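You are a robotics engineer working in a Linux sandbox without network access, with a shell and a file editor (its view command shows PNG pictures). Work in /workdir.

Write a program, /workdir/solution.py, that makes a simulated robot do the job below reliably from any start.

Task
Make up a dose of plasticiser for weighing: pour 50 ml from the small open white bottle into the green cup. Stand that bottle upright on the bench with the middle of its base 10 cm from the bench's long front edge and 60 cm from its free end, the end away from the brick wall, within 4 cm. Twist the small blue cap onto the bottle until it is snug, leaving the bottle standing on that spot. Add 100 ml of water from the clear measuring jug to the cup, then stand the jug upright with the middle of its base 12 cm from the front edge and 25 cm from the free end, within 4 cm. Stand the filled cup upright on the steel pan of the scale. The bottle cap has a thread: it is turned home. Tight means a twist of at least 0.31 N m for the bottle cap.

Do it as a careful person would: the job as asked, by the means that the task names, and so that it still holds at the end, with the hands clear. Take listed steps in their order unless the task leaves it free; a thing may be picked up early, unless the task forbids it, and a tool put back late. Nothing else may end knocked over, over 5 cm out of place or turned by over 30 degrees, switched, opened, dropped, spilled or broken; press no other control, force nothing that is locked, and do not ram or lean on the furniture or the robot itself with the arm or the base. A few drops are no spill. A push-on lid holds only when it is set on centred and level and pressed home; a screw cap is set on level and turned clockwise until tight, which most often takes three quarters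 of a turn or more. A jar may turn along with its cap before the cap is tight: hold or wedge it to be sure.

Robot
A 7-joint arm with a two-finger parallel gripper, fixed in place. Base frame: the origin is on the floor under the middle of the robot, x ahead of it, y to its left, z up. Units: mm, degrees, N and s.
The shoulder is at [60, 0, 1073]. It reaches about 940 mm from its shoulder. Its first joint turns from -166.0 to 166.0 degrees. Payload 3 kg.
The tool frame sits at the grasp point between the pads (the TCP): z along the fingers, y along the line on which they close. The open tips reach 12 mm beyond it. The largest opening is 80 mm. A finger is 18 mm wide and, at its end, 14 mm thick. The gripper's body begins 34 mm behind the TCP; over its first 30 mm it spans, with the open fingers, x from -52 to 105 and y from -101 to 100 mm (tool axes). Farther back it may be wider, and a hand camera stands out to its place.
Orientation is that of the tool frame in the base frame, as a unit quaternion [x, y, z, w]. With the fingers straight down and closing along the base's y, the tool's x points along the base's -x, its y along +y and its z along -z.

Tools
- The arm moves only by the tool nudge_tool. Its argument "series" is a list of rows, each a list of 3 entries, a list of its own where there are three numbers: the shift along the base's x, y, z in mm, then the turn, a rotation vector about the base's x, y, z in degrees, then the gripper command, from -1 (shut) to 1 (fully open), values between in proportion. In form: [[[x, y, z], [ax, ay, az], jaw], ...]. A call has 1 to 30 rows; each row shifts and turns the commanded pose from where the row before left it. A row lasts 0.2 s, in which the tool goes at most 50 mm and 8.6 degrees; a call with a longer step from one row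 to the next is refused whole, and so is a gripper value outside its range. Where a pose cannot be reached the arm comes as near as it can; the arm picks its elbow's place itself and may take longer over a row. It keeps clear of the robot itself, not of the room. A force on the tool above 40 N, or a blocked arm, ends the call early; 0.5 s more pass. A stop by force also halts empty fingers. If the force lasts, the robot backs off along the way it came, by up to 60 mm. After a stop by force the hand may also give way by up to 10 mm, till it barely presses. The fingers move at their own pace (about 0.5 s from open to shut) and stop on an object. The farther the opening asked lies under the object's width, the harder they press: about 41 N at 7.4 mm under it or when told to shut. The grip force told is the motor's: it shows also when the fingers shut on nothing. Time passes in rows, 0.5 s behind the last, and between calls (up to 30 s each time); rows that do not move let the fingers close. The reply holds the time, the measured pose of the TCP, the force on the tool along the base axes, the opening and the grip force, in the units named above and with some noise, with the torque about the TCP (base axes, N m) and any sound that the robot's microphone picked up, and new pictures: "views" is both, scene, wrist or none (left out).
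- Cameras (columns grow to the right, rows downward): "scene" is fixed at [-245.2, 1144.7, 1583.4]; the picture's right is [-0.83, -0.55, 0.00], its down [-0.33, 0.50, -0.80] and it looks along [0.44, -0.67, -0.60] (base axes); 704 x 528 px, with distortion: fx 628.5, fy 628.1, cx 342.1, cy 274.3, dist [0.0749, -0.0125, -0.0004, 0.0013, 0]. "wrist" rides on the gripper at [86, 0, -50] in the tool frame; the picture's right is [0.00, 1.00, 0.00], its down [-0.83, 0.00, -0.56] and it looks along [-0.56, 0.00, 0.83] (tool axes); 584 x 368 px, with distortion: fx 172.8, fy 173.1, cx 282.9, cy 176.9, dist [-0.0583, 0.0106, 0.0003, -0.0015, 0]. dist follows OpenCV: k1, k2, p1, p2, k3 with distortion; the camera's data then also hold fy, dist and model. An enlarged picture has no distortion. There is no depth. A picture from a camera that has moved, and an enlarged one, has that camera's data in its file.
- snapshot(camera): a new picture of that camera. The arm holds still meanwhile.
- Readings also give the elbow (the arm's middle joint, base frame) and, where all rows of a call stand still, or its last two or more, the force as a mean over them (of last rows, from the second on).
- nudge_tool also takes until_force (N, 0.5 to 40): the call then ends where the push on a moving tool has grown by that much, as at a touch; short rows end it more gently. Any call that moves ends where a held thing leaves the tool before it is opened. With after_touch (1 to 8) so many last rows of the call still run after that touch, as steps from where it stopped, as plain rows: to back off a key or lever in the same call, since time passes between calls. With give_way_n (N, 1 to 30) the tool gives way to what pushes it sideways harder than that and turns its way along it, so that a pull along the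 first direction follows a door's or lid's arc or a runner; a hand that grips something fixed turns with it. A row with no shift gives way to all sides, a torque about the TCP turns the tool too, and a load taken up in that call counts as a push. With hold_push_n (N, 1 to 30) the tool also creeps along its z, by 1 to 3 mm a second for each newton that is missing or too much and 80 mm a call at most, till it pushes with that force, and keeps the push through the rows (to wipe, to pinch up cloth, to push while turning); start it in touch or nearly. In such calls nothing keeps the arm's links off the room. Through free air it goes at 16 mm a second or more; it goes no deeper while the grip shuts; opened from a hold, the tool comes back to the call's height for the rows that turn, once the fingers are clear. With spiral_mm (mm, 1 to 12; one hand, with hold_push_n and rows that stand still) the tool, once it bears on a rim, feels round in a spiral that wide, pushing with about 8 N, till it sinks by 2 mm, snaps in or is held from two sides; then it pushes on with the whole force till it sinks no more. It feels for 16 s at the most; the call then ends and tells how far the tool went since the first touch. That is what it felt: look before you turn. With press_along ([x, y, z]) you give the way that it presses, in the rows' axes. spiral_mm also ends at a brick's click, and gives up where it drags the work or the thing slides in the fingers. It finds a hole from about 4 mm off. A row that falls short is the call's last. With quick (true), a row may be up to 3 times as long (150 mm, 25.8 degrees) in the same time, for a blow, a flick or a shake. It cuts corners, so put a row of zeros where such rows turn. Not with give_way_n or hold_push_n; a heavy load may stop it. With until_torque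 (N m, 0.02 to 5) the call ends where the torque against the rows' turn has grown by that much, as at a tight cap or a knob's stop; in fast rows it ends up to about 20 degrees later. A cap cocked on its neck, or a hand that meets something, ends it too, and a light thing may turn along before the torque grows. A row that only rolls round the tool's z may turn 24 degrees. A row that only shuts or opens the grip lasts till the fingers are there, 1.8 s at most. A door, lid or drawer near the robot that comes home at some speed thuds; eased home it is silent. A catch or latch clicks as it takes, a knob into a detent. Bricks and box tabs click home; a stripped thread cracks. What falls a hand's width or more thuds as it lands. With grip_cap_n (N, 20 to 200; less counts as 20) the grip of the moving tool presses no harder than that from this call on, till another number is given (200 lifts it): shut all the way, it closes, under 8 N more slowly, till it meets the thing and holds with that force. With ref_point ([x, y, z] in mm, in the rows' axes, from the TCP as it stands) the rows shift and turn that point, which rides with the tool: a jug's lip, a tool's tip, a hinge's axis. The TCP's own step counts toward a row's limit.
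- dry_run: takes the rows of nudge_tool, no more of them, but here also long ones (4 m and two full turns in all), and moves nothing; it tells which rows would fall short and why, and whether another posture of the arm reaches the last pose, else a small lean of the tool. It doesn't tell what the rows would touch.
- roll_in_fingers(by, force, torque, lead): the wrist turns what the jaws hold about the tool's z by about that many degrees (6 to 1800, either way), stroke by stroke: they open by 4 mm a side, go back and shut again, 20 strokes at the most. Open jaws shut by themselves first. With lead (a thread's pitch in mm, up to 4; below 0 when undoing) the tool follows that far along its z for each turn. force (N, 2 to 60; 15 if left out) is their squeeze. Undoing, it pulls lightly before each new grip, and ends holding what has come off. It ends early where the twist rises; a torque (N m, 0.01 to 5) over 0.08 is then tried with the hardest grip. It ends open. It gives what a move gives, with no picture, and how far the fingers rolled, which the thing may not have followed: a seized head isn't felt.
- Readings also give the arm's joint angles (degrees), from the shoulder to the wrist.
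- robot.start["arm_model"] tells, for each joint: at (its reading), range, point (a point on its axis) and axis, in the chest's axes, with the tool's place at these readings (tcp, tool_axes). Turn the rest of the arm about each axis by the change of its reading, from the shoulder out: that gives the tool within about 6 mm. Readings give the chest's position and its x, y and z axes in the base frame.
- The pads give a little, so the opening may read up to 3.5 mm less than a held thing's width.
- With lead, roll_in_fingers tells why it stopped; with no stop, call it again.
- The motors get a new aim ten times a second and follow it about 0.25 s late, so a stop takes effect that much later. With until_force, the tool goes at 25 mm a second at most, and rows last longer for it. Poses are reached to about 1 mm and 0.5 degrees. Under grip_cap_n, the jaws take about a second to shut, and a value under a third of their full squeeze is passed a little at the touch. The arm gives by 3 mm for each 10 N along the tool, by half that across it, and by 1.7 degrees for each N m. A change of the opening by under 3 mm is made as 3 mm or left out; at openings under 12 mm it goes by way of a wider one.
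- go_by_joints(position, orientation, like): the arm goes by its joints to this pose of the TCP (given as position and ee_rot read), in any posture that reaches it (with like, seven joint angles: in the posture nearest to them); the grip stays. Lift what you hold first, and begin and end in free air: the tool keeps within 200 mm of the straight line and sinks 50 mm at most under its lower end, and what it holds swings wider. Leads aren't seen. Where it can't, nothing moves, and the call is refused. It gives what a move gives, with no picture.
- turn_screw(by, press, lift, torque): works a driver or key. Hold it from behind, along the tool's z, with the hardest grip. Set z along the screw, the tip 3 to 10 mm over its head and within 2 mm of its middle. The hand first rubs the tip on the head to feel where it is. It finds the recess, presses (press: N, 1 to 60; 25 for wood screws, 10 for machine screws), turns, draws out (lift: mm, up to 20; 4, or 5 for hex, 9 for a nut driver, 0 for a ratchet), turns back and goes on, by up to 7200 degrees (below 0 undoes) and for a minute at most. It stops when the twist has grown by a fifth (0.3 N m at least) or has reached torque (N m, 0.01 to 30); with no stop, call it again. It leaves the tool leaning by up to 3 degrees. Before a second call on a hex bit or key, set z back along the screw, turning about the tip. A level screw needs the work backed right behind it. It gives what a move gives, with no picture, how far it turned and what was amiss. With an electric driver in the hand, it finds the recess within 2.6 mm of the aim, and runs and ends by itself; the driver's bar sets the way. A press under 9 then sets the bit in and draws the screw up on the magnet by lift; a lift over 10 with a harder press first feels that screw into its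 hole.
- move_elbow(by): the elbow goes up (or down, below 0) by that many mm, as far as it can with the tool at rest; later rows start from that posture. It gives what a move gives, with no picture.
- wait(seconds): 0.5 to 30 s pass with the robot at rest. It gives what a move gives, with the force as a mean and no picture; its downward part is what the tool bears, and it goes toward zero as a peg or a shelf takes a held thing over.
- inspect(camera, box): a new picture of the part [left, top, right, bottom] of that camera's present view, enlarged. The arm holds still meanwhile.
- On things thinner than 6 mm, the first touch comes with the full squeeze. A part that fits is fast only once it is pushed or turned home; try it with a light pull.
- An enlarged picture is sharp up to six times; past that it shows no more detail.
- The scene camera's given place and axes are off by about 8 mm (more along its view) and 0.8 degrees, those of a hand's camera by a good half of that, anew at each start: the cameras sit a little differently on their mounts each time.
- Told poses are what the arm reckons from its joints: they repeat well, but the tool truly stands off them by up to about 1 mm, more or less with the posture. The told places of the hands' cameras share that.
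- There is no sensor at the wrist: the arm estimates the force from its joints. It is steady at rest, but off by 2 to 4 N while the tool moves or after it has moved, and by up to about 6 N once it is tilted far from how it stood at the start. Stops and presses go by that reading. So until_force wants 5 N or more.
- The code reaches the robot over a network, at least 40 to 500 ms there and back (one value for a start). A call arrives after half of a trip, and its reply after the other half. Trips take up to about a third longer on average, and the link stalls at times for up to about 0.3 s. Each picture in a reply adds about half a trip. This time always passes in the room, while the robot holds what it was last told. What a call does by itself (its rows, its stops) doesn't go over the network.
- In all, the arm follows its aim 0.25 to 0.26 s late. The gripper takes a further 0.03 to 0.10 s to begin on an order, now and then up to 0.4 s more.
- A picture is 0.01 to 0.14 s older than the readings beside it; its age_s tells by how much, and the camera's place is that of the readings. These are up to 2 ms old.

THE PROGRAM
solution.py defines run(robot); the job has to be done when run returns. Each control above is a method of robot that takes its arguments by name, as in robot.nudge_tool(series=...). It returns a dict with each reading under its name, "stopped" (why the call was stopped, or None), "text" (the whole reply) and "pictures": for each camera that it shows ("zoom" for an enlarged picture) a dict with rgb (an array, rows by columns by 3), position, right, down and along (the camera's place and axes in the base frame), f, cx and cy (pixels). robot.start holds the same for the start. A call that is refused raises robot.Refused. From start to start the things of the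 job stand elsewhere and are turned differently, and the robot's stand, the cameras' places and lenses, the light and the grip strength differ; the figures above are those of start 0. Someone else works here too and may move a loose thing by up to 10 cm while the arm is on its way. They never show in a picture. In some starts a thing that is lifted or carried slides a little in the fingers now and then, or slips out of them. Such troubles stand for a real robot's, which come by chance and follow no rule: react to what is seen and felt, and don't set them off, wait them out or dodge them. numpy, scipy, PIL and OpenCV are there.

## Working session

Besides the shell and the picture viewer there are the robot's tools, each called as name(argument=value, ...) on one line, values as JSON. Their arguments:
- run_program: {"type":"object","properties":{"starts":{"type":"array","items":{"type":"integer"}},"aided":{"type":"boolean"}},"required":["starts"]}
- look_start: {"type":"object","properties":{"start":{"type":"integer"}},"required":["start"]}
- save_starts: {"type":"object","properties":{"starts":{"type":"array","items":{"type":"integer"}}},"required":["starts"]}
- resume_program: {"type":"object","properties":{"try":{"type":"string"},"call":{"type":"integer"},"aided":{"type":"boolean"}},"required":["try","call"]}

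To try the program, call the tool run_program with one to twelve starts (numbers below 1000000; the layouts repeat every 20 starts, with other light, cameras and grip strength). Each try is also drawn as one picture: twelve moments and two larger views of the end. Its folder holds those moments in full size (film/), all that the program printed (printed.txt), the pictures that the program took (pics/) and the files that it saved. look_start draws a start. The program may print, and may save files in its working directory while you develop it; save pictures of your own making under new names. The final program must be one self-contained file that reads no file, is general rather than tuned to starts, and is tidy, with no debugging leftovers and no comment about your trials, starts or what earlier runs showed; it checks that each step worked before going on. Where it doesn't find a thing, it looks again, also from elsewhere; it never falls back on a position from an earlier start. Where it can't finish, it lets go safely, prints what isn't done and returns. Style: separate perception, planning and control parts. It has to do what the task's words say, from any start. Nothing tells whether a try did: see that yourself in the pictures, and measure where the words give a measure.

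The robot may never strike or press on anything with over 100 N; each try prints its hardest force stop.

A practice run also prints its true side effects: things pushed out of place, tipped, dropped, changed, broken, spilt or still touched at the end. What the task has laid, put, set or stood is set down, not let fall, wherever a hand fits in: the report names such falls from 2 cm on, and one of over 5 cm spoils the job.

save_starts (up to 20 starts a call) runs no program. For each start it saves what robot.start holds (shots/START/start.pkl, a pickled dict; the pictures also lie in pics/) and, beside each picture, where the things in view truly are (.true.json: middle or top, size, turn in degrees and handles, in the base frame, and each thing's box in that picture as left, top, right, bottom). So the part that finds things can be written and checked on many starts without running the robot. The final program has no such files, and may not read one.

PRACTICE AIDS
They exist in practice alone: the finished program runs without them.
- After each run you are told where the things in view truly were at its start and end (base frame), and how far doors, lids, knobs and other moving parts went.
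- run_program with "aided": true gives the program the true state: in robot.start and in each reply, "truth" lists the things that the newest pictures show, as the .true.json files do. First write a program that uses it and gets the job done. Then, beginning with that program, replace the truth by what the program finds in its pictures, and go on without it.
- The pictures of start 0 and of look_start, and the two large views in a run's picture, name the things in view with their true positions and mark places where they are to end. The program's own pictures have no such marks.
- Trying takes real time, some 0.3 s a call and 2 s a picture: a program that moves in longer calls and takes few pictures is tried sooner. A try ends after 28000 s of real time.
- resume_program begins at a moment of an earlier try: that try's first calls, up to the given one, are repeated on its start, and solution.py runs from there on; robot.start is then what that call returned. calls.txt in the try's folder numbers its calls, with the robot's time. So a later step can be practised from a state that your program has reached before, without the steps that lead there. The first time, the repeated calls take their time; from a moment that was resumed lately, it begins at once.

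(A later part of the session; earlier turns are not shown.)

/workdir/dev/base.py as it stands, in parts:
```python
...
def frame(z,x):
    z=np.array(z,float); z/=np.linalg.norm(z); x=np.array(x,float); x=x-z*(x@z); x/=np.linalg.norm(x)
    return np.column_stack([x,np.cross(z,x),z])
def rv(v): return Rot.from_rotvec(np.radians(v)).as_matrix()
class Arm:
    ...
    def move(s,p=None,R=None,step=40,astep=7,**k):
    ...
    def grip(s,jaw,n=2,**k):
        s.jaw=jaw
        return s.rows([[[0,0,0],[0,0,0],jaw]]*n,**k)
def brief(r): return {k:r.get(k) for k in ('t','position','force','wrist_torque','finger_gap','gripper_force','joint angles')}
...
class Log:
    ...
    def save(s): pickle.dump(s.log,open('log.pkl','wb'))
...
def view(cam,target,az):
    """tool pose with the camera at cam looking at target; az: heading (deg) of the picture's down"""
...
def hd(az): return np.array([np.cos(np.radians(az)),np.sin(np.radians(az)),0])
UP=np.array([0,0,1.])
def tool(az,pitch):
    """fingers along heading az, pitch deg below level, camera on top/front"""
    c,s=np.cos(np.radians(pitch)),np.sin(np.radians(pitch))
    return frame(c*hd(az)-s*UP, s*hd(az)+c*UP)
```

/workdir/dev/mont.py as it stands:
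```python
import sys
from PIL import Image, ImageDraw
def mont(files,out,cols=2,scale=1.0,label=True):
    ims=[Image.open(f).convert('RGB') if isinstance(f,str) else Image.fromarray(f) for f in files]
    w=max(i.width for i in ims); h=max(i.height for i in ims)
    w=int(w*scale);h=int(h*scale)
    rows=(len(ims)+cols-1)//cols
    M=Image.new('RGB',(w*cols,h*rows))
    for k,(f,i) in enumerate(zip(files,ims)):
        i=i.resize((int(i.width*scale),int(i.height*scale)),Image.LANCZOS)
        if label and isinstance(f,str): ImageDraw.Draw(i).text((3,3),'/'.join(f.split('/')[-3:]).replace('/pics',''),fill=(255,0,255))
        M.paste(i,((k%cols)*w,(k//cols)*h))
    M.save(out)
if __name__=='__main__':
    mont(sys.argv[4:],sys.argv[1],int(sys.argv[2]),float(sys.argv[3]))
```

```bash
cd /workdir; R=$(ls -d runs/* | tail -1); cut -c1-330 $R/printed.txt | head -42; P=$R/pics; ls $P | grep png | tr '\n' ' '; python3 dev/mont.py /tmp/m.png 4 0.7 $(ls $P/*.png | sed -n '5,8p;11,16p;19,23p;$p')
```

```text
{'t': 5.7, 'position': [554.8, 383.4, 934.7], 'force': [-1.3, 3.4, -1.4], 'wrist_torque': [0.0, -0.1, -0.3], 'finger_gap': 80.1, 'gripper_force': 0.1, 'joint angles': [31.5, 23.4, -6.9, 124.3, 111.1, 66.0, 31.9]}
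{'t': 7.8, 'position': [559.6, 452.7, 934.6], 'force': [-0.2, 2.9, -2.0], 'wrist_torque': [0.03, -0.3, -0.19], 'finger_gap': 80.1, 'gripper_force': 0.1, 'joint angles': [34.9, 27.9, -3.3, 116.4, 115.4, 60.1, 33.4]} -2.7
{'t': 10.1, 'position': [560.1, 453.1, 935.1], 'force': [-0.9, 4.4, -3.0], 'wrist_torque': [0.2, -0.24, -0.29], 'finger_gap': 69.7, 'gripper_force': 41.2, 'joint angles': [34.8, 28.1, -3.3, 116.1, 114.7, 60.4, 33.9]} -3.05
{'t': 13.0, 'position': [560.0, 452.9, 1054.5], 'force': [-1.2, 3.9, -6.7], 'wrist_torque': [0.27, -0.23, -0.51], 'finger_gap': 69.7, 'gripper_force': 41.3, 'joint angles': [34.9, 15.0, -2.5, 117.7, 108.1, 55.2, 45.7]} -6.41
[{'name': 'plasticiser bottle', 'centre': [561.0, 460.0, 1052.0], 'size': [70.0, 70.0, 165.0], 'yaw': -5.0, 'tilt': 0, 'foot_top_z': [969.0, 1135.0]}, {'name': 'mixing cup', 'centre': [280.0, 440.0, 893.0], 'size': [104.0, 101.0, 85.0], 'yaw': 0.0, 'tilt': 0, 'foot_top_z': [850.0, 935.0]}, {'name': 'front of the bench', 'top': [
{'t': 16.5, 'position': [332.7, 387.6, 996.7], 'force': [-0.9, 2.9, -5.2], 'wrist_torque': [0.01, -0.01, -0.04], 'finger_gap': 69.7, 'gripper_force': 41.4, 'joint angles': [38.5, -2.0, 1.5, 137.3, 54.9, 64.6, 51.3]}
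{'t': 17.9, 'position': [343.8, 375.2, 962.2], 'force': [-1.7, 2.0, -3.1], 'wrist_torque': [-0.24, -0.16, 0.01], 'finger_gap': 69.7, 'gripper_force': 40.7, 'joint angles': [40.2, -2.5, 5.2, 140.2, 38.3, 49.2, 63.2]}
56 [-3.1, 1.7, 6.1] [5.62, 5.47, 5.36, 5.3] 4.3 [40.9, -0.2, 6.5, 141.4, 33.0, 42.8, 67.3]
58 [-0.5, 2.6, 2.6] [2.32, 2.34, 2.32, 2.28] 4.3 [41.0, -0.2, 6.8, 141.5, 31.1, 42.3, 68.9]
60 [-0.8, 2.5, -3.5] [-3.52, -3.52, -3.52, -3.52] 4.3 [41.2, -0.8, 7.0, 141.5, 27.3, 42.0, 72.5]
62 [-0.1, 2.2, -3.0] [-3.22, -3.24, -3.25, -3.24] 4.2 [41.3, -1.5, 7.3, 141.8, 24.9, 41.6, 74.7]
64 [-1.2, 1.4, -3.8] [-3.77, -3.76, -3.75, -3.75] 4.3 [41.4, -2.0, 7.6, 141.7, 21.6, 41.6, 77.8]
66 [-1.7, 2.2, -3.9] [-3.76, -3.77, -3.77, -3.77] 4.3 [41.4, -2.6, 8.0, 142.0, 18.9, 41.3, 80.2]
68 [-1.0, 1.9, -3.0] [-3.17, -3.18, -3.18, -3.18] 4.3 [41.5, -2.7, 8.5, 141.7, 15.2, 41.4, 83.7]
70 [-1.2, 2.5, -4.2] [-4.23, -4.21, -4.21, -4.21] 4.3 [41.4, -3.4, 8.8, 141.9, 13.1, 41.4, 85.5]
72 [-1.2, 1.9, -4.0] [-4.02, -4.01, -4.02, -4.01] 4.4 [41.4, -3.7, 9.3, 141.5, 9.6, 42.1, 88.3]
74 [-1.7, 2.2, -2.9] [-2.81, -2.8, -2.83, -2.84] 4.3 [41.3, -3.9, 9.8, 141.1, 6.5, 43.0, 91.7]
76 [0.6, 1.2, -1.8] [-2.26, -2.29, -2.3, -2.3] 4.4 [41.3, -4.3, 10.4, 141.3, 3.5, 42.8, 94.1]
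78 [-1.0, 1.3, -2.2] [-2.03, -2.03, -2.02, -2.02] 4.3 [41.2, -4.4, 10.8, 140.9, 0.8, 43.5, 96.4]
80 [-0.9, 1.5, -3.4] [-3.27, -3.25, -3.26, -3.28] 4.3 [41.2, -4.7, 11.4, 140.3, -1.7, 45.0, 98.9]
82 [-0.8, 1.3, -4.6] [-4.56, -4.56, -4.56, -4.58] 4.3 [41.2, -5.0, 12.0, 140.2, -4.0, 45.3, 101.0]
84 [-0.6, -0.3, -3.9] [-3.82, -3.83, -3.83, -3.84] 4.3 [41.1, -4.9, 12.6, 139.6, -7.3, 46.4, 103.9]
86 [-1.5, -0.1, -4.1] [-3.63, -3.63, -3.63, -3.63] 4.3 [41.2, -4.9, 13.1, 139.0, -9.1, 47.9, 105.6]
88 [-1.6, 0.8, -3.3] [-3.35, -3.35, -3.35, -3.33] 4.3 [41.3, -5.0, 13.8, 138.6, -11.6, 48.7, 108.1]
{'t': 106.6, 'position': [343.5, 375.3, 961.6], 'force': [-1.8, 1.7, -2.8], 'wrist_torque': [-0.05, -0.11, 0.02], 'finger_gap': 69.9, 'gripper_force': 41.1, 'joint angles': [40.8, -2.5, 4.6, 140.2, 38.5, 49.2, 62.7]}
{'t': 108.9, 'position': [307.4, 412.6, 1055.0], 'force': [-2.0, 3.5, -6.9], 'wrist_torque': [0.21, 0.04, -0.17], 'finger_gap': 69.9, 'gripper_force': 40.6, 'joint angles': [36.1, 1.6, -1.1, 135.1, 73.9, 87.8, 42.5]}
STOPPED stopped in row 5: the force on the tool changed by as much as was asked; the commanded pose now lies on the row's line, as far along as the tool got
{'t': 114.3, 'position': [410.2, 393.5, 938.2], 'force': [-1.9, 3.4, -1.7], 'wrist_torque': [0.21, -0.17, -0.27], 'finger_gap': 69.9, 'gripper_force': 41.1, 'joint angles': [38.7, 12.9, -8.1, 140.2, 103.8, 71.3, 27.6]} t: 114.3
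position: [410.2, 393.5, 938.2]
ee_rot: [0.502, 0.596, 0.402, -0.482]
force: [-1.9, 3.4, -1.7]
wrist_torque: [0.21, -0.17, -0.27]
finger_gap: 69.9
gripper_force: 41.1
joint angles: [38.7, 12.9, -8.1, 140.2, 103.8, 71.3, 27.6]
elbow: [184.0, 84.9, 1363.0]
joints allow a turn about the tool's z of: [90.0, -230.0]
chest position: [0.1, 0.1, 1072.7]
chest axes: [[1.0, 0.0, 0.0], [0.0, 1.0, 0.0], [0.0, 0.0, 1.0]]
stopped in row 5: the force on the tool changed by as much as was asked; the commanded pose now lies on the row's line, as far along as the tool got
{'t': 132.6, 'position': [280.3, 390.2, 920.9], 'force': [0.0, 1.6, 3.0], 'wrist_torque': [0.04, -0.02, 0.11], 'finger_gap': 32.0, 'gripper_force': 0.4, 'joint angles': [53.3, -2.4, 7.2, 146.7, 0.9, 35.8, 59.8]}
{'t': 134.3, 'position': [280.4, 391.2, 924.1], 'force': [-2.3, 4.2, 7.6], 'wrist_torque': [0.63, -0.06, 0.13], 'finger_gap': 5.1, 'gripper_force': 41.0, 'joint angles': [53.4, -2.9, 7.2, 147.1, 1.7, 34.9, 59.1]}
000_scene.png 000_wrist.png 002_scene.png 002_wrist.png 003_scene.png 003_wrist.png 007_scene.png 007_wrist.png 010_scene.png 010_wrist.png 112_scene.png 112_wrist.png 113_scene.png 113_wrist.png 123_scene.png 123_wrist.png 124_zoom.png 127_scene.png 127_wrist.png 129_scene.png 129_wrist.png 135_scene.png 135_wrist.png 136_scene.png 136_wrist.png 137_zoom.png 
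```

View /tmp/m.png

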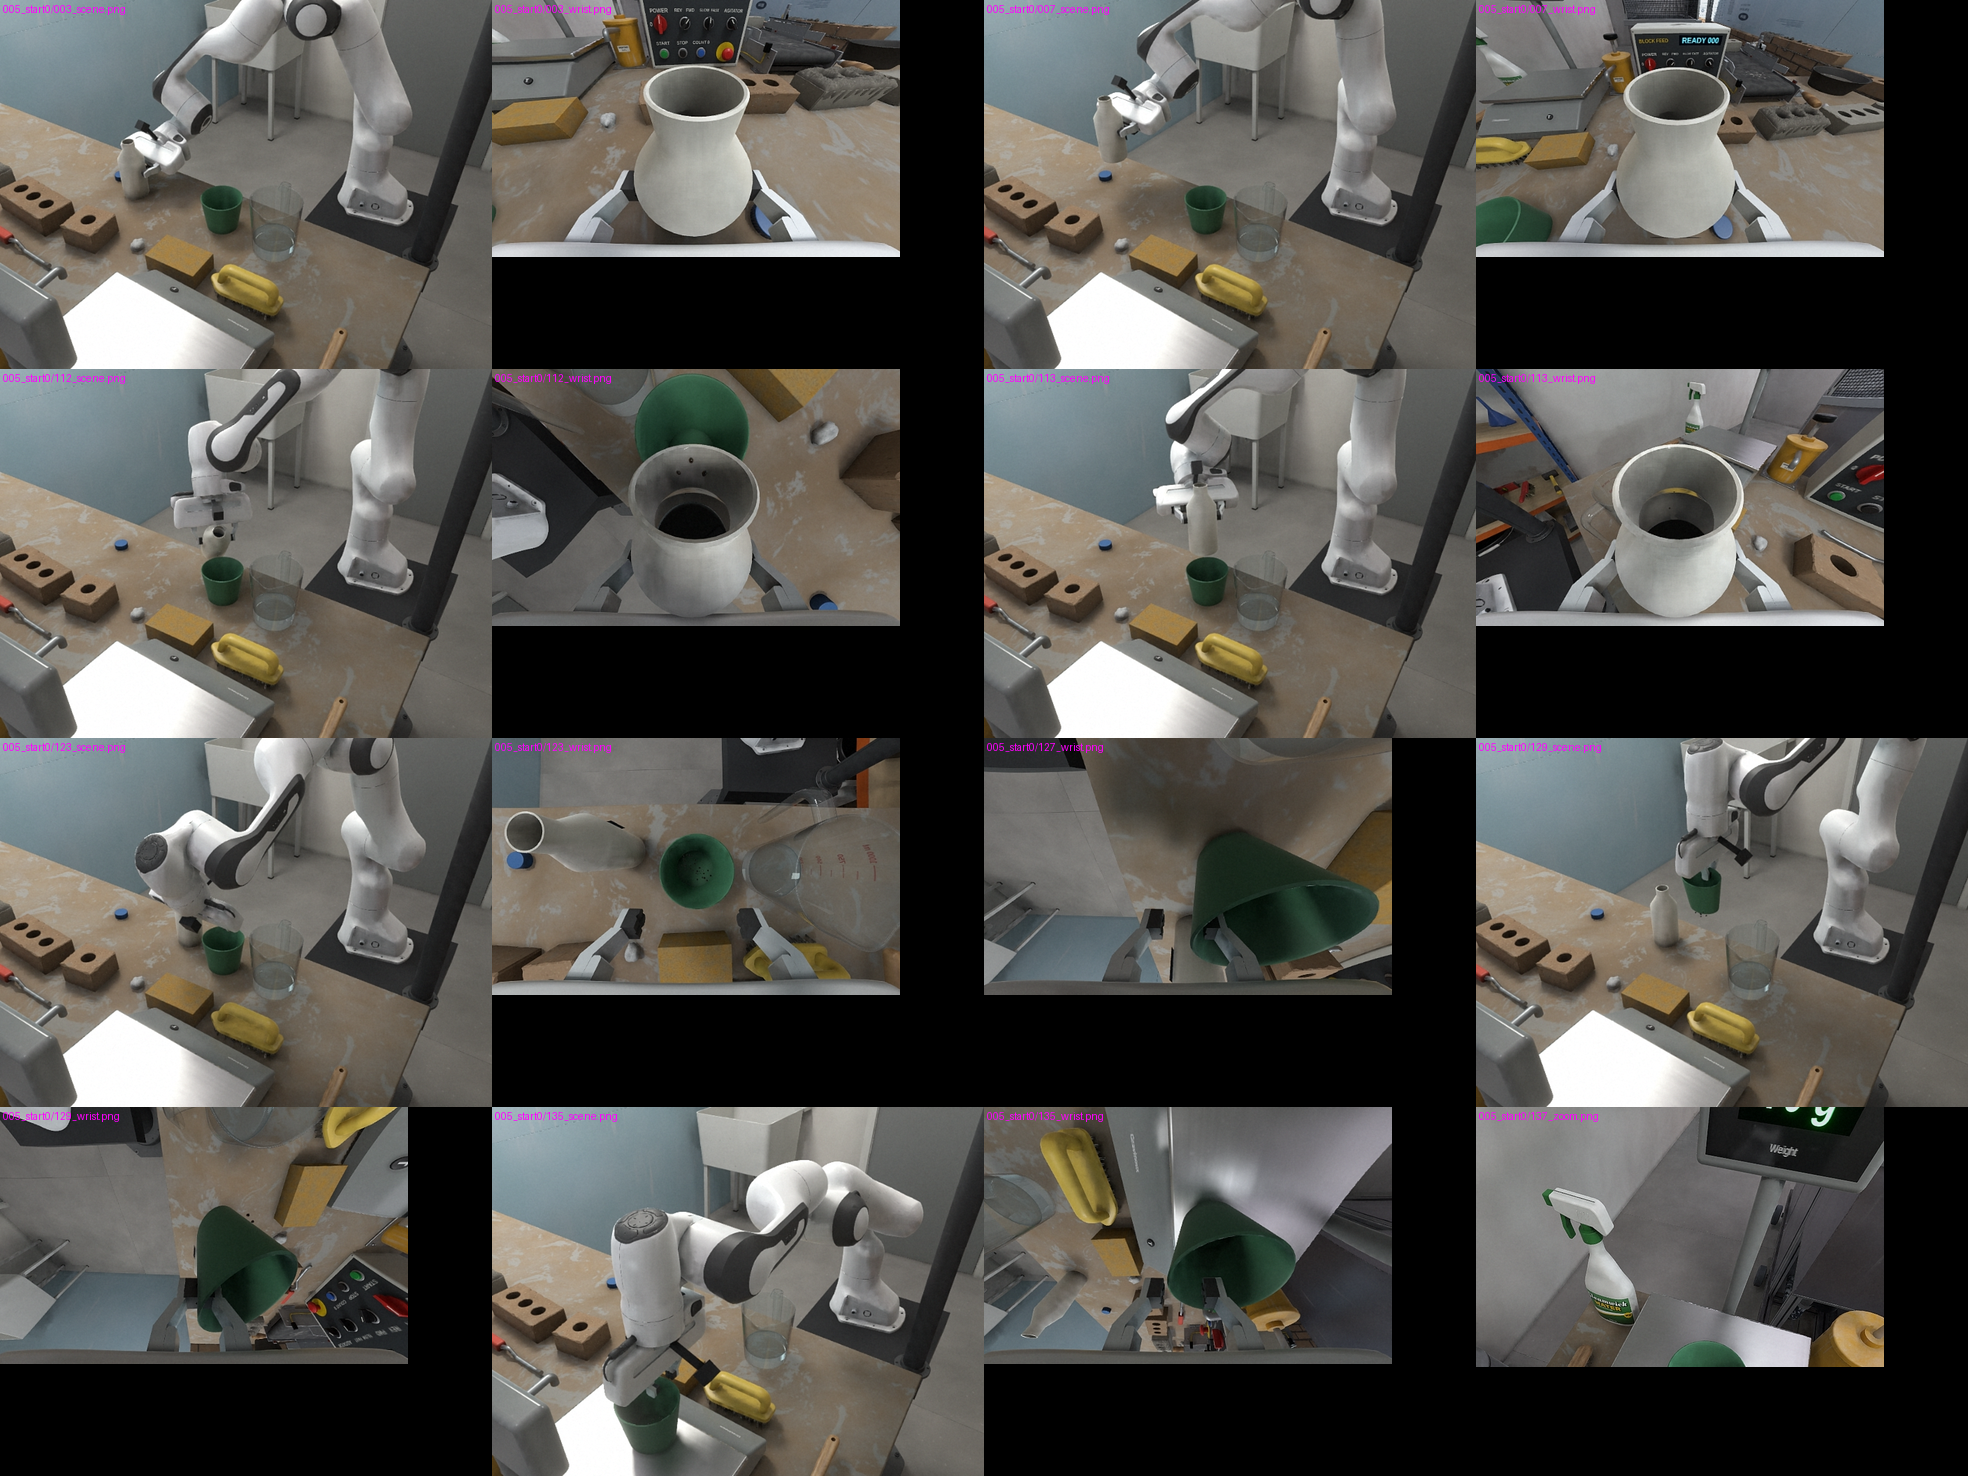

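```bash
cd /workdir; cat > solution.py <<'EOF'
import sys,os
sys.path.insert(0,'/workdir/dev')
from base import *
def run(robot):
    robot=Log(robot)
    try: go(robot)
    finally: robot.save()
def go(robot):
    a=Arm(robot)
    def mf(s=0.5):
        r=robot.wait(seconds=s); a.last=r; return r['mean force'][2]
    def T(r,n): return [(t['centre'],t['tilt'],t['yaw']) for t in r['truth'] if t['name']==n]
    B=np.array([561,460,850.]); C=np.array([280,440,935.])
    az=85; R=tool(az,12); g=B+80*UP-7*hd(az)
    a.move(g-70*hd(az)+130*UP,R); r=a.move(g-70*hd(az),R)
    r=a.move(g,R,step=10)
    r=a.grip(-1)
    off=a.R.T@(B-a.p); Rb=a.R.T
    r=a.move(a.p+120*UP,step=20,views='wrist')
    az2=135
    def pp(th,h=12):
        Rw=rv(np.cross(UP,hd(az2))*th)@rv(UP*(az2-az)); Rt=Rw@Rb.T
        lip=Rw@(165*UP+16*hd(az)); sh=Rw@(113*UP+35*hd(az))
        base=C+(h+lip[2]-sh[2]+max(0,70-th)*0.7)*UP-15*hd(az2)-lip
        return base-Rt@off,Rt
    r=a.move(*pp(30,60))
    r=a.move(*pp(55,12),views='wrist')
    hit=0
    for th in range(66,92,2):
        r=a.move(*pp(th)); t0=r['t']
        f=[mf() for i in range(1)]
        r=robot.snapshot(camera='wrist')
        f+=[mf() for i in range(7)]
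        print(th,T(r,'plasticiser bottle'),f,round(a.last['t']-t0,1))
        if th>=72:
            robot.inspect(camera='scene',box=[240,190,400,340])
        if th>=84: break
    r=a.move(*pp(55,12),views='both'); print(brief(r))
    r=a.move(*pp(0,120),views='both'); print(brief(r))
    G=np.array([410,400,850.]); az3=100
    Rt=rv(UP*(az3-az))@Rb.T
    a.move(G+100*UP-Rt@off,Rt); a.move(G+8*UP-Rt@off,Rt,step=20)
    r=a.move(G-5*UP-Rt@off,Rt,step=2,until_force=6); print(brief(r))
    a.grip(1); a.move(a.p-70*hd(az3),step=15); a.move(a.p+200*UP)
    p,R=view(np.array([280,440,1100.]),[280,440,850],90); a.move(p+50*UP,R); a.move(p,R,views='wrist')
    robot.inspect(camera='wrist',box=[213,133,353,221])
    # weigh the cup
    g=C+48*hd(-90)-12*UP
    R=rv([-9,0,0])@tool(180,90)
    R=rv([9,0,0])@tool(180,90)
    a.move(g+100*UP,R); a.grip(-0.2); r=a.move(g,R,step=10); print(brief(r))
    r=a.grip(-1,n=4); print(brief(r))
    r=a.move(g+170*UP,R,step=20,views='both'); print(brief(r),T(r,'mixing cup'))
    g=np.array([140,830-50,955+73.])
    r=a.move(g+50*UP,R,step=30); print(brief(r)); a.move(g+12*UP,R,step=20); r=a.move(g-8*UP,R,step=2,until_force=6); print(brief(r))
    a.grip(-0.2); r=a.move(a.p+50*UP-10*hd(90))
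    r=a.move([140,740,1200],tool(110,10),views='wrist')
    robot.inspect(camera='wrist',box=[140,0,430,180])
EOF
```

```text
(no output)
```

run_program(starts=[0], aided=true)

```text
start 0: the program ran to its end; ended at 156 s after 137 calls; force stops 0; side effects: none; picture: runs/006_start0/film.png
truly, at the start (base frame, mm): plasticiser bottle middle [561.0, 460.0, 932.0], turned -5.0 degrees; mixing cup middle [280.0, 440.0, 893.0], turned 0.0 degrees; front of the bench top [700.0, 440.0, 850.0], turned 0.0 degrees; measuring jug middle [128.0, 434.0, 922.0], turned -76.0 degrees; bench scale pan top [140.0, 880.0, 955.0], turned 0.0 degrees
truly, at the end (base frame, mm): plasticiser bottle middle [410.0, 401.0, 932.0], turned 10.0 degrees; mixing cup middle [140.0, 829.0, 998.0], turned 0.0 degrees; front of the bench top [700.0, 440.0, 850.0], turned 0.0 degrees; measuring jug middle [128.0, 434.0, 922.0], turned -76.0 degrees; bench scale pan top [140.0, 880.0, 955.0], turned 0.0 degrees; bench scale middle [140.0, 860.0, 1060.0], turned 0.0 degrees; scrubbing brush middle [97.0, 620.0, 892.0], turned 2.0 degrees; mortar pump middle [365.0, 985.0, 1054.0], slid to -0.0 (shut 0.0, open 35.0); masonry sponge middle [270.0, 620.0, 873.0]; spray bottle trigger middle [-147.0, 980.0, 1075.0], turned to -0.0 degrees (shut 0.0, open 20.0); wire brush middle [-115.0, 735.0, 870.0], turned 93.0 degrees; spray bottle middle [-110.0, 980.0, 985.0], turned 0.0 degrees; mortar dropping middle [400.0, 620.0, 861.0], turned 100.0 degrees
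truly, parts that move: belt direction switch turns from -40 (shut) to 40 (open) degrees: 40 at the start, 40 to 40 on the way, 40 at the end; stop button slides from 0 (shut) to 5 (open) mm: -0 at the start, -0 to -0 on the way, -0 at the end; power isolator turns from -90 (shut) to 0 (open) degrees: 0 at the start, 0 to 0 on the way, 0 at the end; start button slides from 0 (shut) to 5 (open) mm: -0 at the start, -0 to -0 on the way, -0 at the end; bench scale tare button slides from 0 (shut) to 2 (open) mm: -0 at the start, -0 to -0 on the way, -0 at the end; mortar pump slides from 0 (shut) to 35 (open) mm: -0 at the start, -0 to -0 on the way, -0 at the end; spray bottle trigger turns from 0 (shut) to 20 (open) degrees: -0 at the start, -0 to -0 on the way, -0 at the end
1, -2.11, -2.11] 8.7
78 [([349.0, 371.0, 974.0], 78, 45.0)] [-2.57, -2.58, -2.58, -2.58, -2.56, -2.57, -2.55, -2.54] 8.7
80 [([350.0, 370.0, 976.0], 80, 45.0)] [-3.07, -3.08, -3.07, -3.06, -3.08, -3.09, -3.09, -3.12] 8.7
82 [([350.0, 371.0, 977.0], 82, 45.0)] [-3.22, -3.19, -3.16, -3.13, -3.12, -3.1, -3.08, -3.07] 8.8
84 [([350.0, 370.0, 978.0], 84, 45.0)] [-2.85, -2.79, -2.76, -2.73, -2.7, -2.71, -2.72, -2.7] 8.7
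{'t': 113.0, 'position': [349.4, 372.0, 973.3], 'force': [-1.9, 1.8, -1.2], 'wrist_torque': [-0.16, -0.3, -0.08], 'finger_gap': 69.7, 'gripper_force': 40.6, 'joint angles': [39.0, -4.1, 6.9, 139.8, 31.8, 48.9, 68.5]}
{'t': 115.4, 'position': [307.6, 412.7, 1070.3], 'force': [-1.6, 3.4, -8.2], 'wrist_torque': [0.27, 0.12, -0.29], 'finger_gap': 69.7, 'gripper_force': 41.3, 'joint angles': [35.4, 0.1, -0.5, 134.8, 74.1, 88.7, 43.8]}
STOPPED stopped in row 6: the force on the tool changed by as much as was asked; the commanded pose now lies on the row's line, as far along as the tool got
{'t': 120.8, 'position': [411.8, 393.7, 930.0], 'force': [-2.3, 4.5, -1.7], 'wrist_torque': [0.13, -0.16, -0.3], 'finger_gap': 69.7, 'gripper_force': 40.7, 'joint angles': [37.5, 14.6, -7.2, 139.4, 103.6, 72.0, 26.5]}
{'t': 139.6, 'position': [280.0, 392.0, 923.8], 'force': [-0.6, 1.8, 1.8], 'wrist_torque': [-0.3, -0.09, 0.09], 'finger_gap': 32.0, 'gripper_force': 0.0, 'joint angles': [54.3, -4.6, 6.3, 151.6, 11.5, 25.5, 50.6]}
{'t': 141.1, 'position': [279.9, 391.7, 923.9], 'force': [-0.3, 1.8, 1.5], 'wrist_torque': [-0.36, -0.12, 0.04], 'finger_gap': 2.2, 'gripper_force': 41.3, 'joint angles': [54.4, -4.7, 6.3, 151.6, 11.4, 25.5, 50.6]}
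{'t': 143.5, 'position': [279.6, 391.7, 1093.1], 'force': [-0.3, 1.7, -1.3], 'wrist_torque': [-0.17, -0.07, -0.16], 'finger_gap': 1.9, 'gripper_force': 40.5, 'joint angles': [54.1, -22.2, 4.9, 140.6, 8.0, 54.1, 54.5]} [([280.0, 440.0, 1063.0], 1, 0.0)]
{'t': 147.0, 'position': [140.1, 780.0, 1078.1], 'force': [-1.5, 0.8, -0.8], 'wrist_torque': [-0.08, -0.28, -0.11], 'finger_gap': 1.9, 'gripper_force': 40.5, 'joint angles': [73.8, 43.0, 17.4, 57.7, -11.5, 71.8, 88.7]}
STOPPED stopped in row 9: the force on the tool changed by as much as was asked; the commanded pose now lies on the row's line, as far along as the tool got
{'t': 150.3, 'position': [139.8, 779.6, 1028.8], 'force': [-2.1, 1.6, 2.2], 'wrist_torque': [-0.2, -0.23, 0.0], 'finger_gap': 2.2, 'gripper_force': 40.8, 'joint angles': [73.2, 42.9, 17.0, 65.2, -11.9, 64.1, 89.3]}
```

```bash
cd /workdir; R=$(ls -d runs/* | tail -1); cut -c1-200 $R/printed.txt | head -12; P=$R/pics; python3 dev/mont.py /tmp/m.png 5 0.55 $(ls $P/*.png | sed -n '7,$p' | grep -v scene)
```

```text
66 [([349.0, 372.0, 969.0], 66, 45.0)] [-3.82, -3.81, -3.82, -3.81, -3.8, -3.8, -3.82, -3.83] 8.7
68 [([348.0, 372.0, 969.0], 68, 45.0)] [-2.36, -2.37, -2.36, -2.36, -2.36, -2.36, -2.37, -2.36] 8.8
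70 [([349.0, 371.0, 969.0], 70, 45.0)] [-2.08, -2.1, -2.1, -2.09, -2.09, -2.09, -2.08, -2.08] 8.7
72 [([350.0, 372.0, 970.0], 72, 45.0)] [-2.48, -2.49, -2.49, -2.49, -2.51, -2.51, -2.52, -2.52] 8.8
74 [([349.0, 371.0, 971.0], 74, 45.0)] [-2.26, -2.23, -2.22, -2.23, -2.22, -2.22, -2.23, -2.23] 9.0
76 [([351.0, 370.0, 974.0], 76, 45.0)] [-2.06, -2.06, -2.06, -2.09, -2.1, -2.1, -2.11, -2.11] 8.7
78 [([349.0, 371.0, 974.0], 78, 45.0)] [-2.57, -2.58, -2.58, -2.58, -2.56, -2.57, -2.55, -2.54] 8.7
80 [([350.0, 370.0, 976.0], 80, 45.0)] [-3.07, -3.08, -3.07, -3.06, -3.08, -3.09, -3.09, -3.12] 8.7
82 [([350.0, 371.0, 977.0], 82, 45.0)] [-3.22, -3.19, -3.16, -3.13, -3.12, -3.1, -3.08, -3.07] 8.8
84 [([350.0, 370.0, 978.0], 84, 45.0)] [-2.85, -2.79, -2.76, -2.73, -2.7, -2.71, -2.72, -2.7] 8.7
{'t': 113.0, 'position': [349.4, 372.0, 973.3], 'force': [-1.9, 1.8, -1.2], 'wrist_torque': [-0.16, -0.3, -0.08], 'finger_gap': 69.7, 'gripper_force': 40.6, 'joint angles': [39.0, -4.1, 6.9, 139.8, 31
{'t': 115.4, 'position': [307.6, 412.7, 1070.3], 'force': [-1.6, 3.4, -8.2], 'wrist_torque': [0.27, 0.12, -0.29], 'finger_gap': 69.7, 'gripper_force': 41.3, 'joint angles': [35.4, 0.1, -0.5, 134.8, 74
```

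View /tmp/m.png

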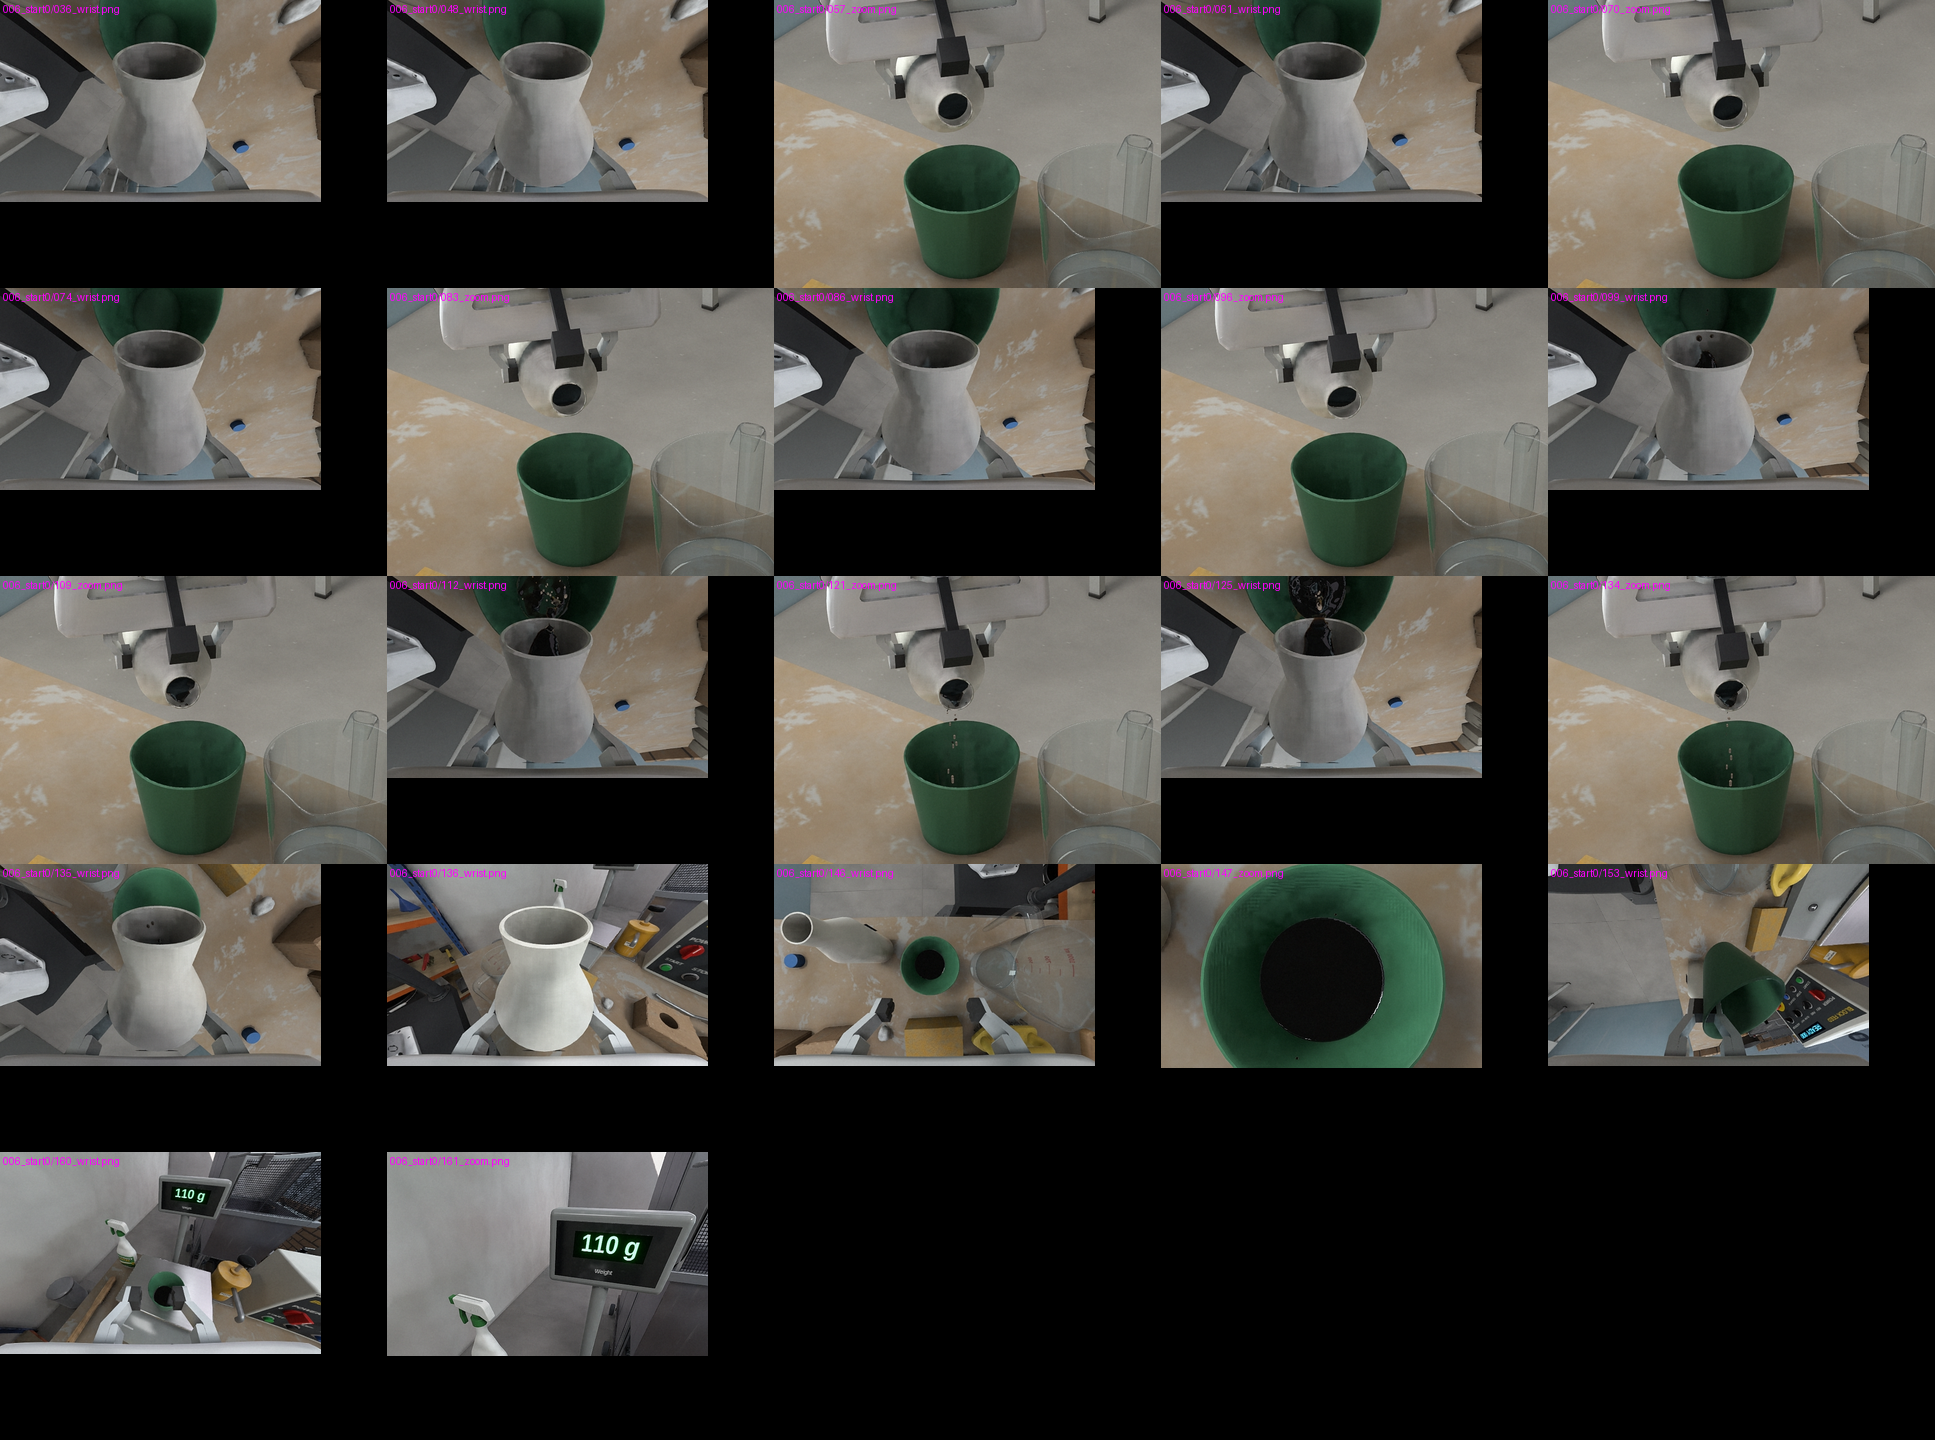

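```bash
cd /workdir; P=runs/006_start0/pics; python3 - <<'EOF'
import sys; sys.path.insert(0,'dev')
from mont import *; import numpy as np
P='runs/006_start0/pics/'
g=lambda f,b,s:np.array(Image.open(P+f).convert('RGB').crop(b).resize(((b[2]-b[0])*s,(b[3]-b[1])*s),Image.BICUBIC).point(lambda v:255*(v/255)**0.6))
mont([g('099_wrist.png',(190,0,390,160),3),g('112_wrist.png',(190,0,390,160),3),g('125_wrist.png',(190,0,390,160),3),g('121_zoom.png',(180,150,480,390),2),g('147_zoom.png',(140,80,440,330),2),np.array(Image.open('runs/005_start0/pics/124_zoom.png').convert('RGB'))],'/tmp/m.png',3)
EOF
du -sh runs
```

```text
68M	runs
```

View /tmp/m.png

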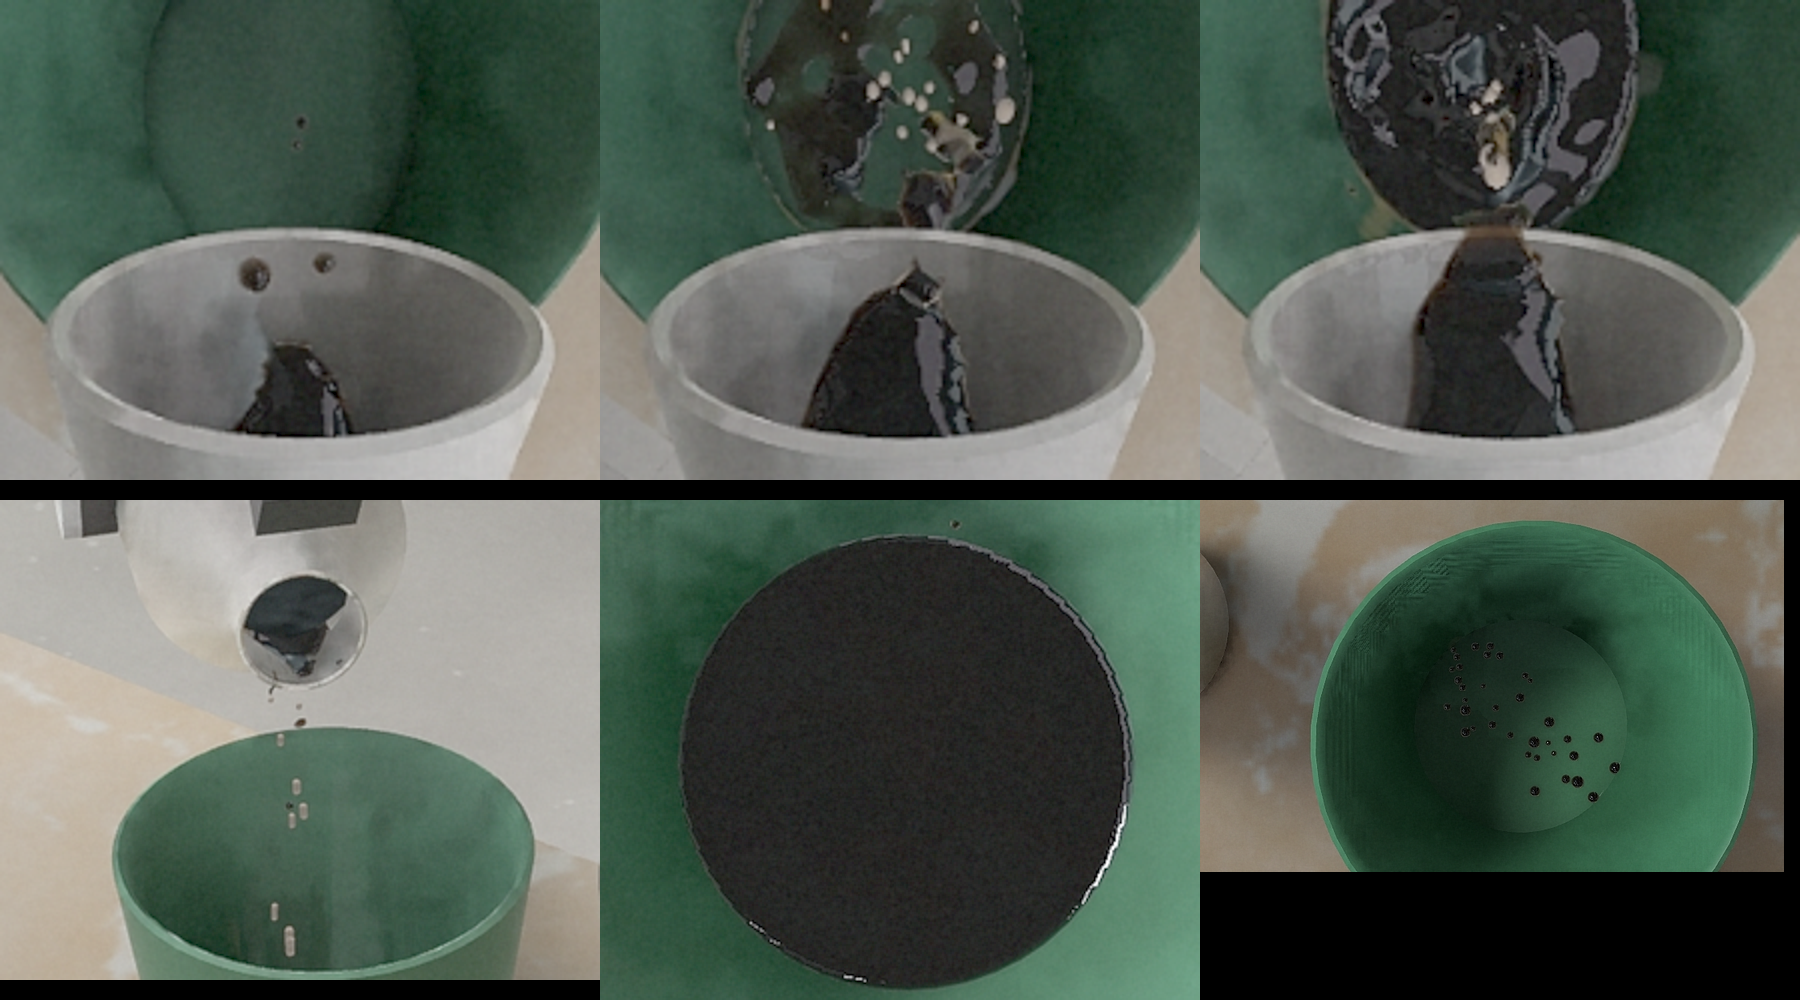

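```bash
cd /workdir; cat runs/006_start0/calls.txt | sed -n '108,125p'; cat > solution.py <<'EOF'
import sys,os
sys.path.insert(0,'/workdir/dev')
from base import *
def run(robot):
    robot=Log(robot)
    try: go(robot)
    finally: robot.save()
def go(robot):
    a=Arm(robot)
    def mf(s=0.5):
        r=robot.wait(seconds=s); a.last=r; return r['mean force'][2]
    def T(r,n): return [(t['centre'],t['tilt'],t['yaw']) for t in r['truth'] if t['name']==n]
    J=np.array([124.3,449,850.]); C=np.array([280,440,935.]); s=104
    rad=hd(s+90)
    R=frame(-UP-0.07*rad,-hd(s)); g=J+133*UP+58.3*rad
    a.move([280,440,1180]); a.move(g+120*UP,R); a.grip(-0.3); r=a.move(g,R,step=15,views='both'); print(brief(r))
    r=a.grip(-1,n=3); print(brief(r))
    off=a.R.T@(J-a.p); Rb=a.R.T
    r=a.move(a.p+120*UP,step=15,views='both'); print(brief(r),T(r,'measuring jug'))
    az2=120
    def pp(th,h=15,back=15):
        Rw=rv(np.cross(UP,hd(az2))*th)@rv(UP*(az2-s)); Rt=Rw@Rb.T
        lip=Rw@(145*UP+70.5*hd(s))
        base=C+(h+max(0,62-th)*2.2)*UP-back*hd(az2)-lip
        return base-Rt@off,Rt
    r=a.move(*pp(0,30,100),step=25)
    r=a.move(*pp(30,15,30),astep=4);r=a.move(*pp(50),astep=4,views='both'); print(brief(r),T(r,'measuring jug'))
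    for th in range(58,78,2):
        r=a.move(*pp(th)); t0=r['t']
        f=[mf() for i in range(1)]
        r=robot.snapshot(camera='wrist')
        f+=[mf() for i in range(5)]
        print(th,T(r,'measuring jug'),f,round(a.last['t']-t0,1),a.last['joint angles'])
        if th>=62:
            robot.inspect(camera='scene',box=[230,160,440,340])
            robot.snapshot(camera='wrist')
        if th>=72: break
    r=a.move(*pp(55,15,40),astep=4); print(brief(r))
    for i in range(4): robot.snapshot(camera='wrist'); mf(1.5)
    r=a.move(*pp(30,15,50),astep=4,views='both'); print(brief(r))
    r=a.move(*pp(0,30,100),astep=4,views='both'); print(brief(r),T(r,'measuring jug'))
    G=np.array([50,430,850.]); az3=120
    Rt=rv(UP*(az3-s))@Rb.T
    a.move(G+120*UP-Rt@off,Rt); a.move(G+12*UP-Rt@off,Rt,step=20)
    r=a.move(G-5*UP-Rt@off,Rt,step=2,until_force=6); print(brief(r))
    a.grip(-0.3); a.move(a.p+150*UP,step=15); a.grip(1)
    p,R=view(np.array([280,440,1100.]),[280,440,850],90); a.move(p+100*UP,R); a.move(p,R,views='wrist')
    robot.inspect(camera='wrist',box=[213,133,353,221])
    g=C+48*hd(-90)-12*UP
    R=rv([9,0,0])@tool(180,90)
    a.move(g+200*UP,R); a.grip(-0.2); r=a.move(g,R,step=10); print(brief(r))
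    r=a.grip(-1,n=4); print(brief(r))
    r=a.move(g+170*UP,R,step=20,views='both'); print(brief(r),T(r,'mixing cup'))
    g=np.array([140,830-50,955+73.])
    r=a.move(g+50*UP,R,step=20); print(brief(r)); a.move(g+12*UP,R,step=20); r=a.move(g-8*UP,R,step=2,until_force=6); print(brief(r))
    a.grip(-0.2); r=a.move(a.p+50*UP-10*hd(90))
    r=a.move([140,740,1200],tool(110,10))
    robot.inspect(camera='wrist',box=[140,0,430,180])
EOF
```

```text
108 106.0 s wait
109 107.0 s wait
110 108.1 s wait
111 109.2 s wait
112 110.2 s wait
113 111.3 s wait
114 111.4 s inspect
115 113.0 s nudge_tool
116 115.4 s nudge_tool
117 117.3 s nudge_tool
118 118.9 s nudge_tool
119 120.8 s nudge_tool
120 122.0 s nudge_tool
121 123.5 s nudge_tool
122 125.1 s nudge_tool
123 130.9 s nudge_tool
124 131.9 s nudge_tool
125 132.0 s inspect
```

```bash
cd /workdir; sed -i 's/az2=120/az2=100/' solution.py
```

```text
(no output)
```

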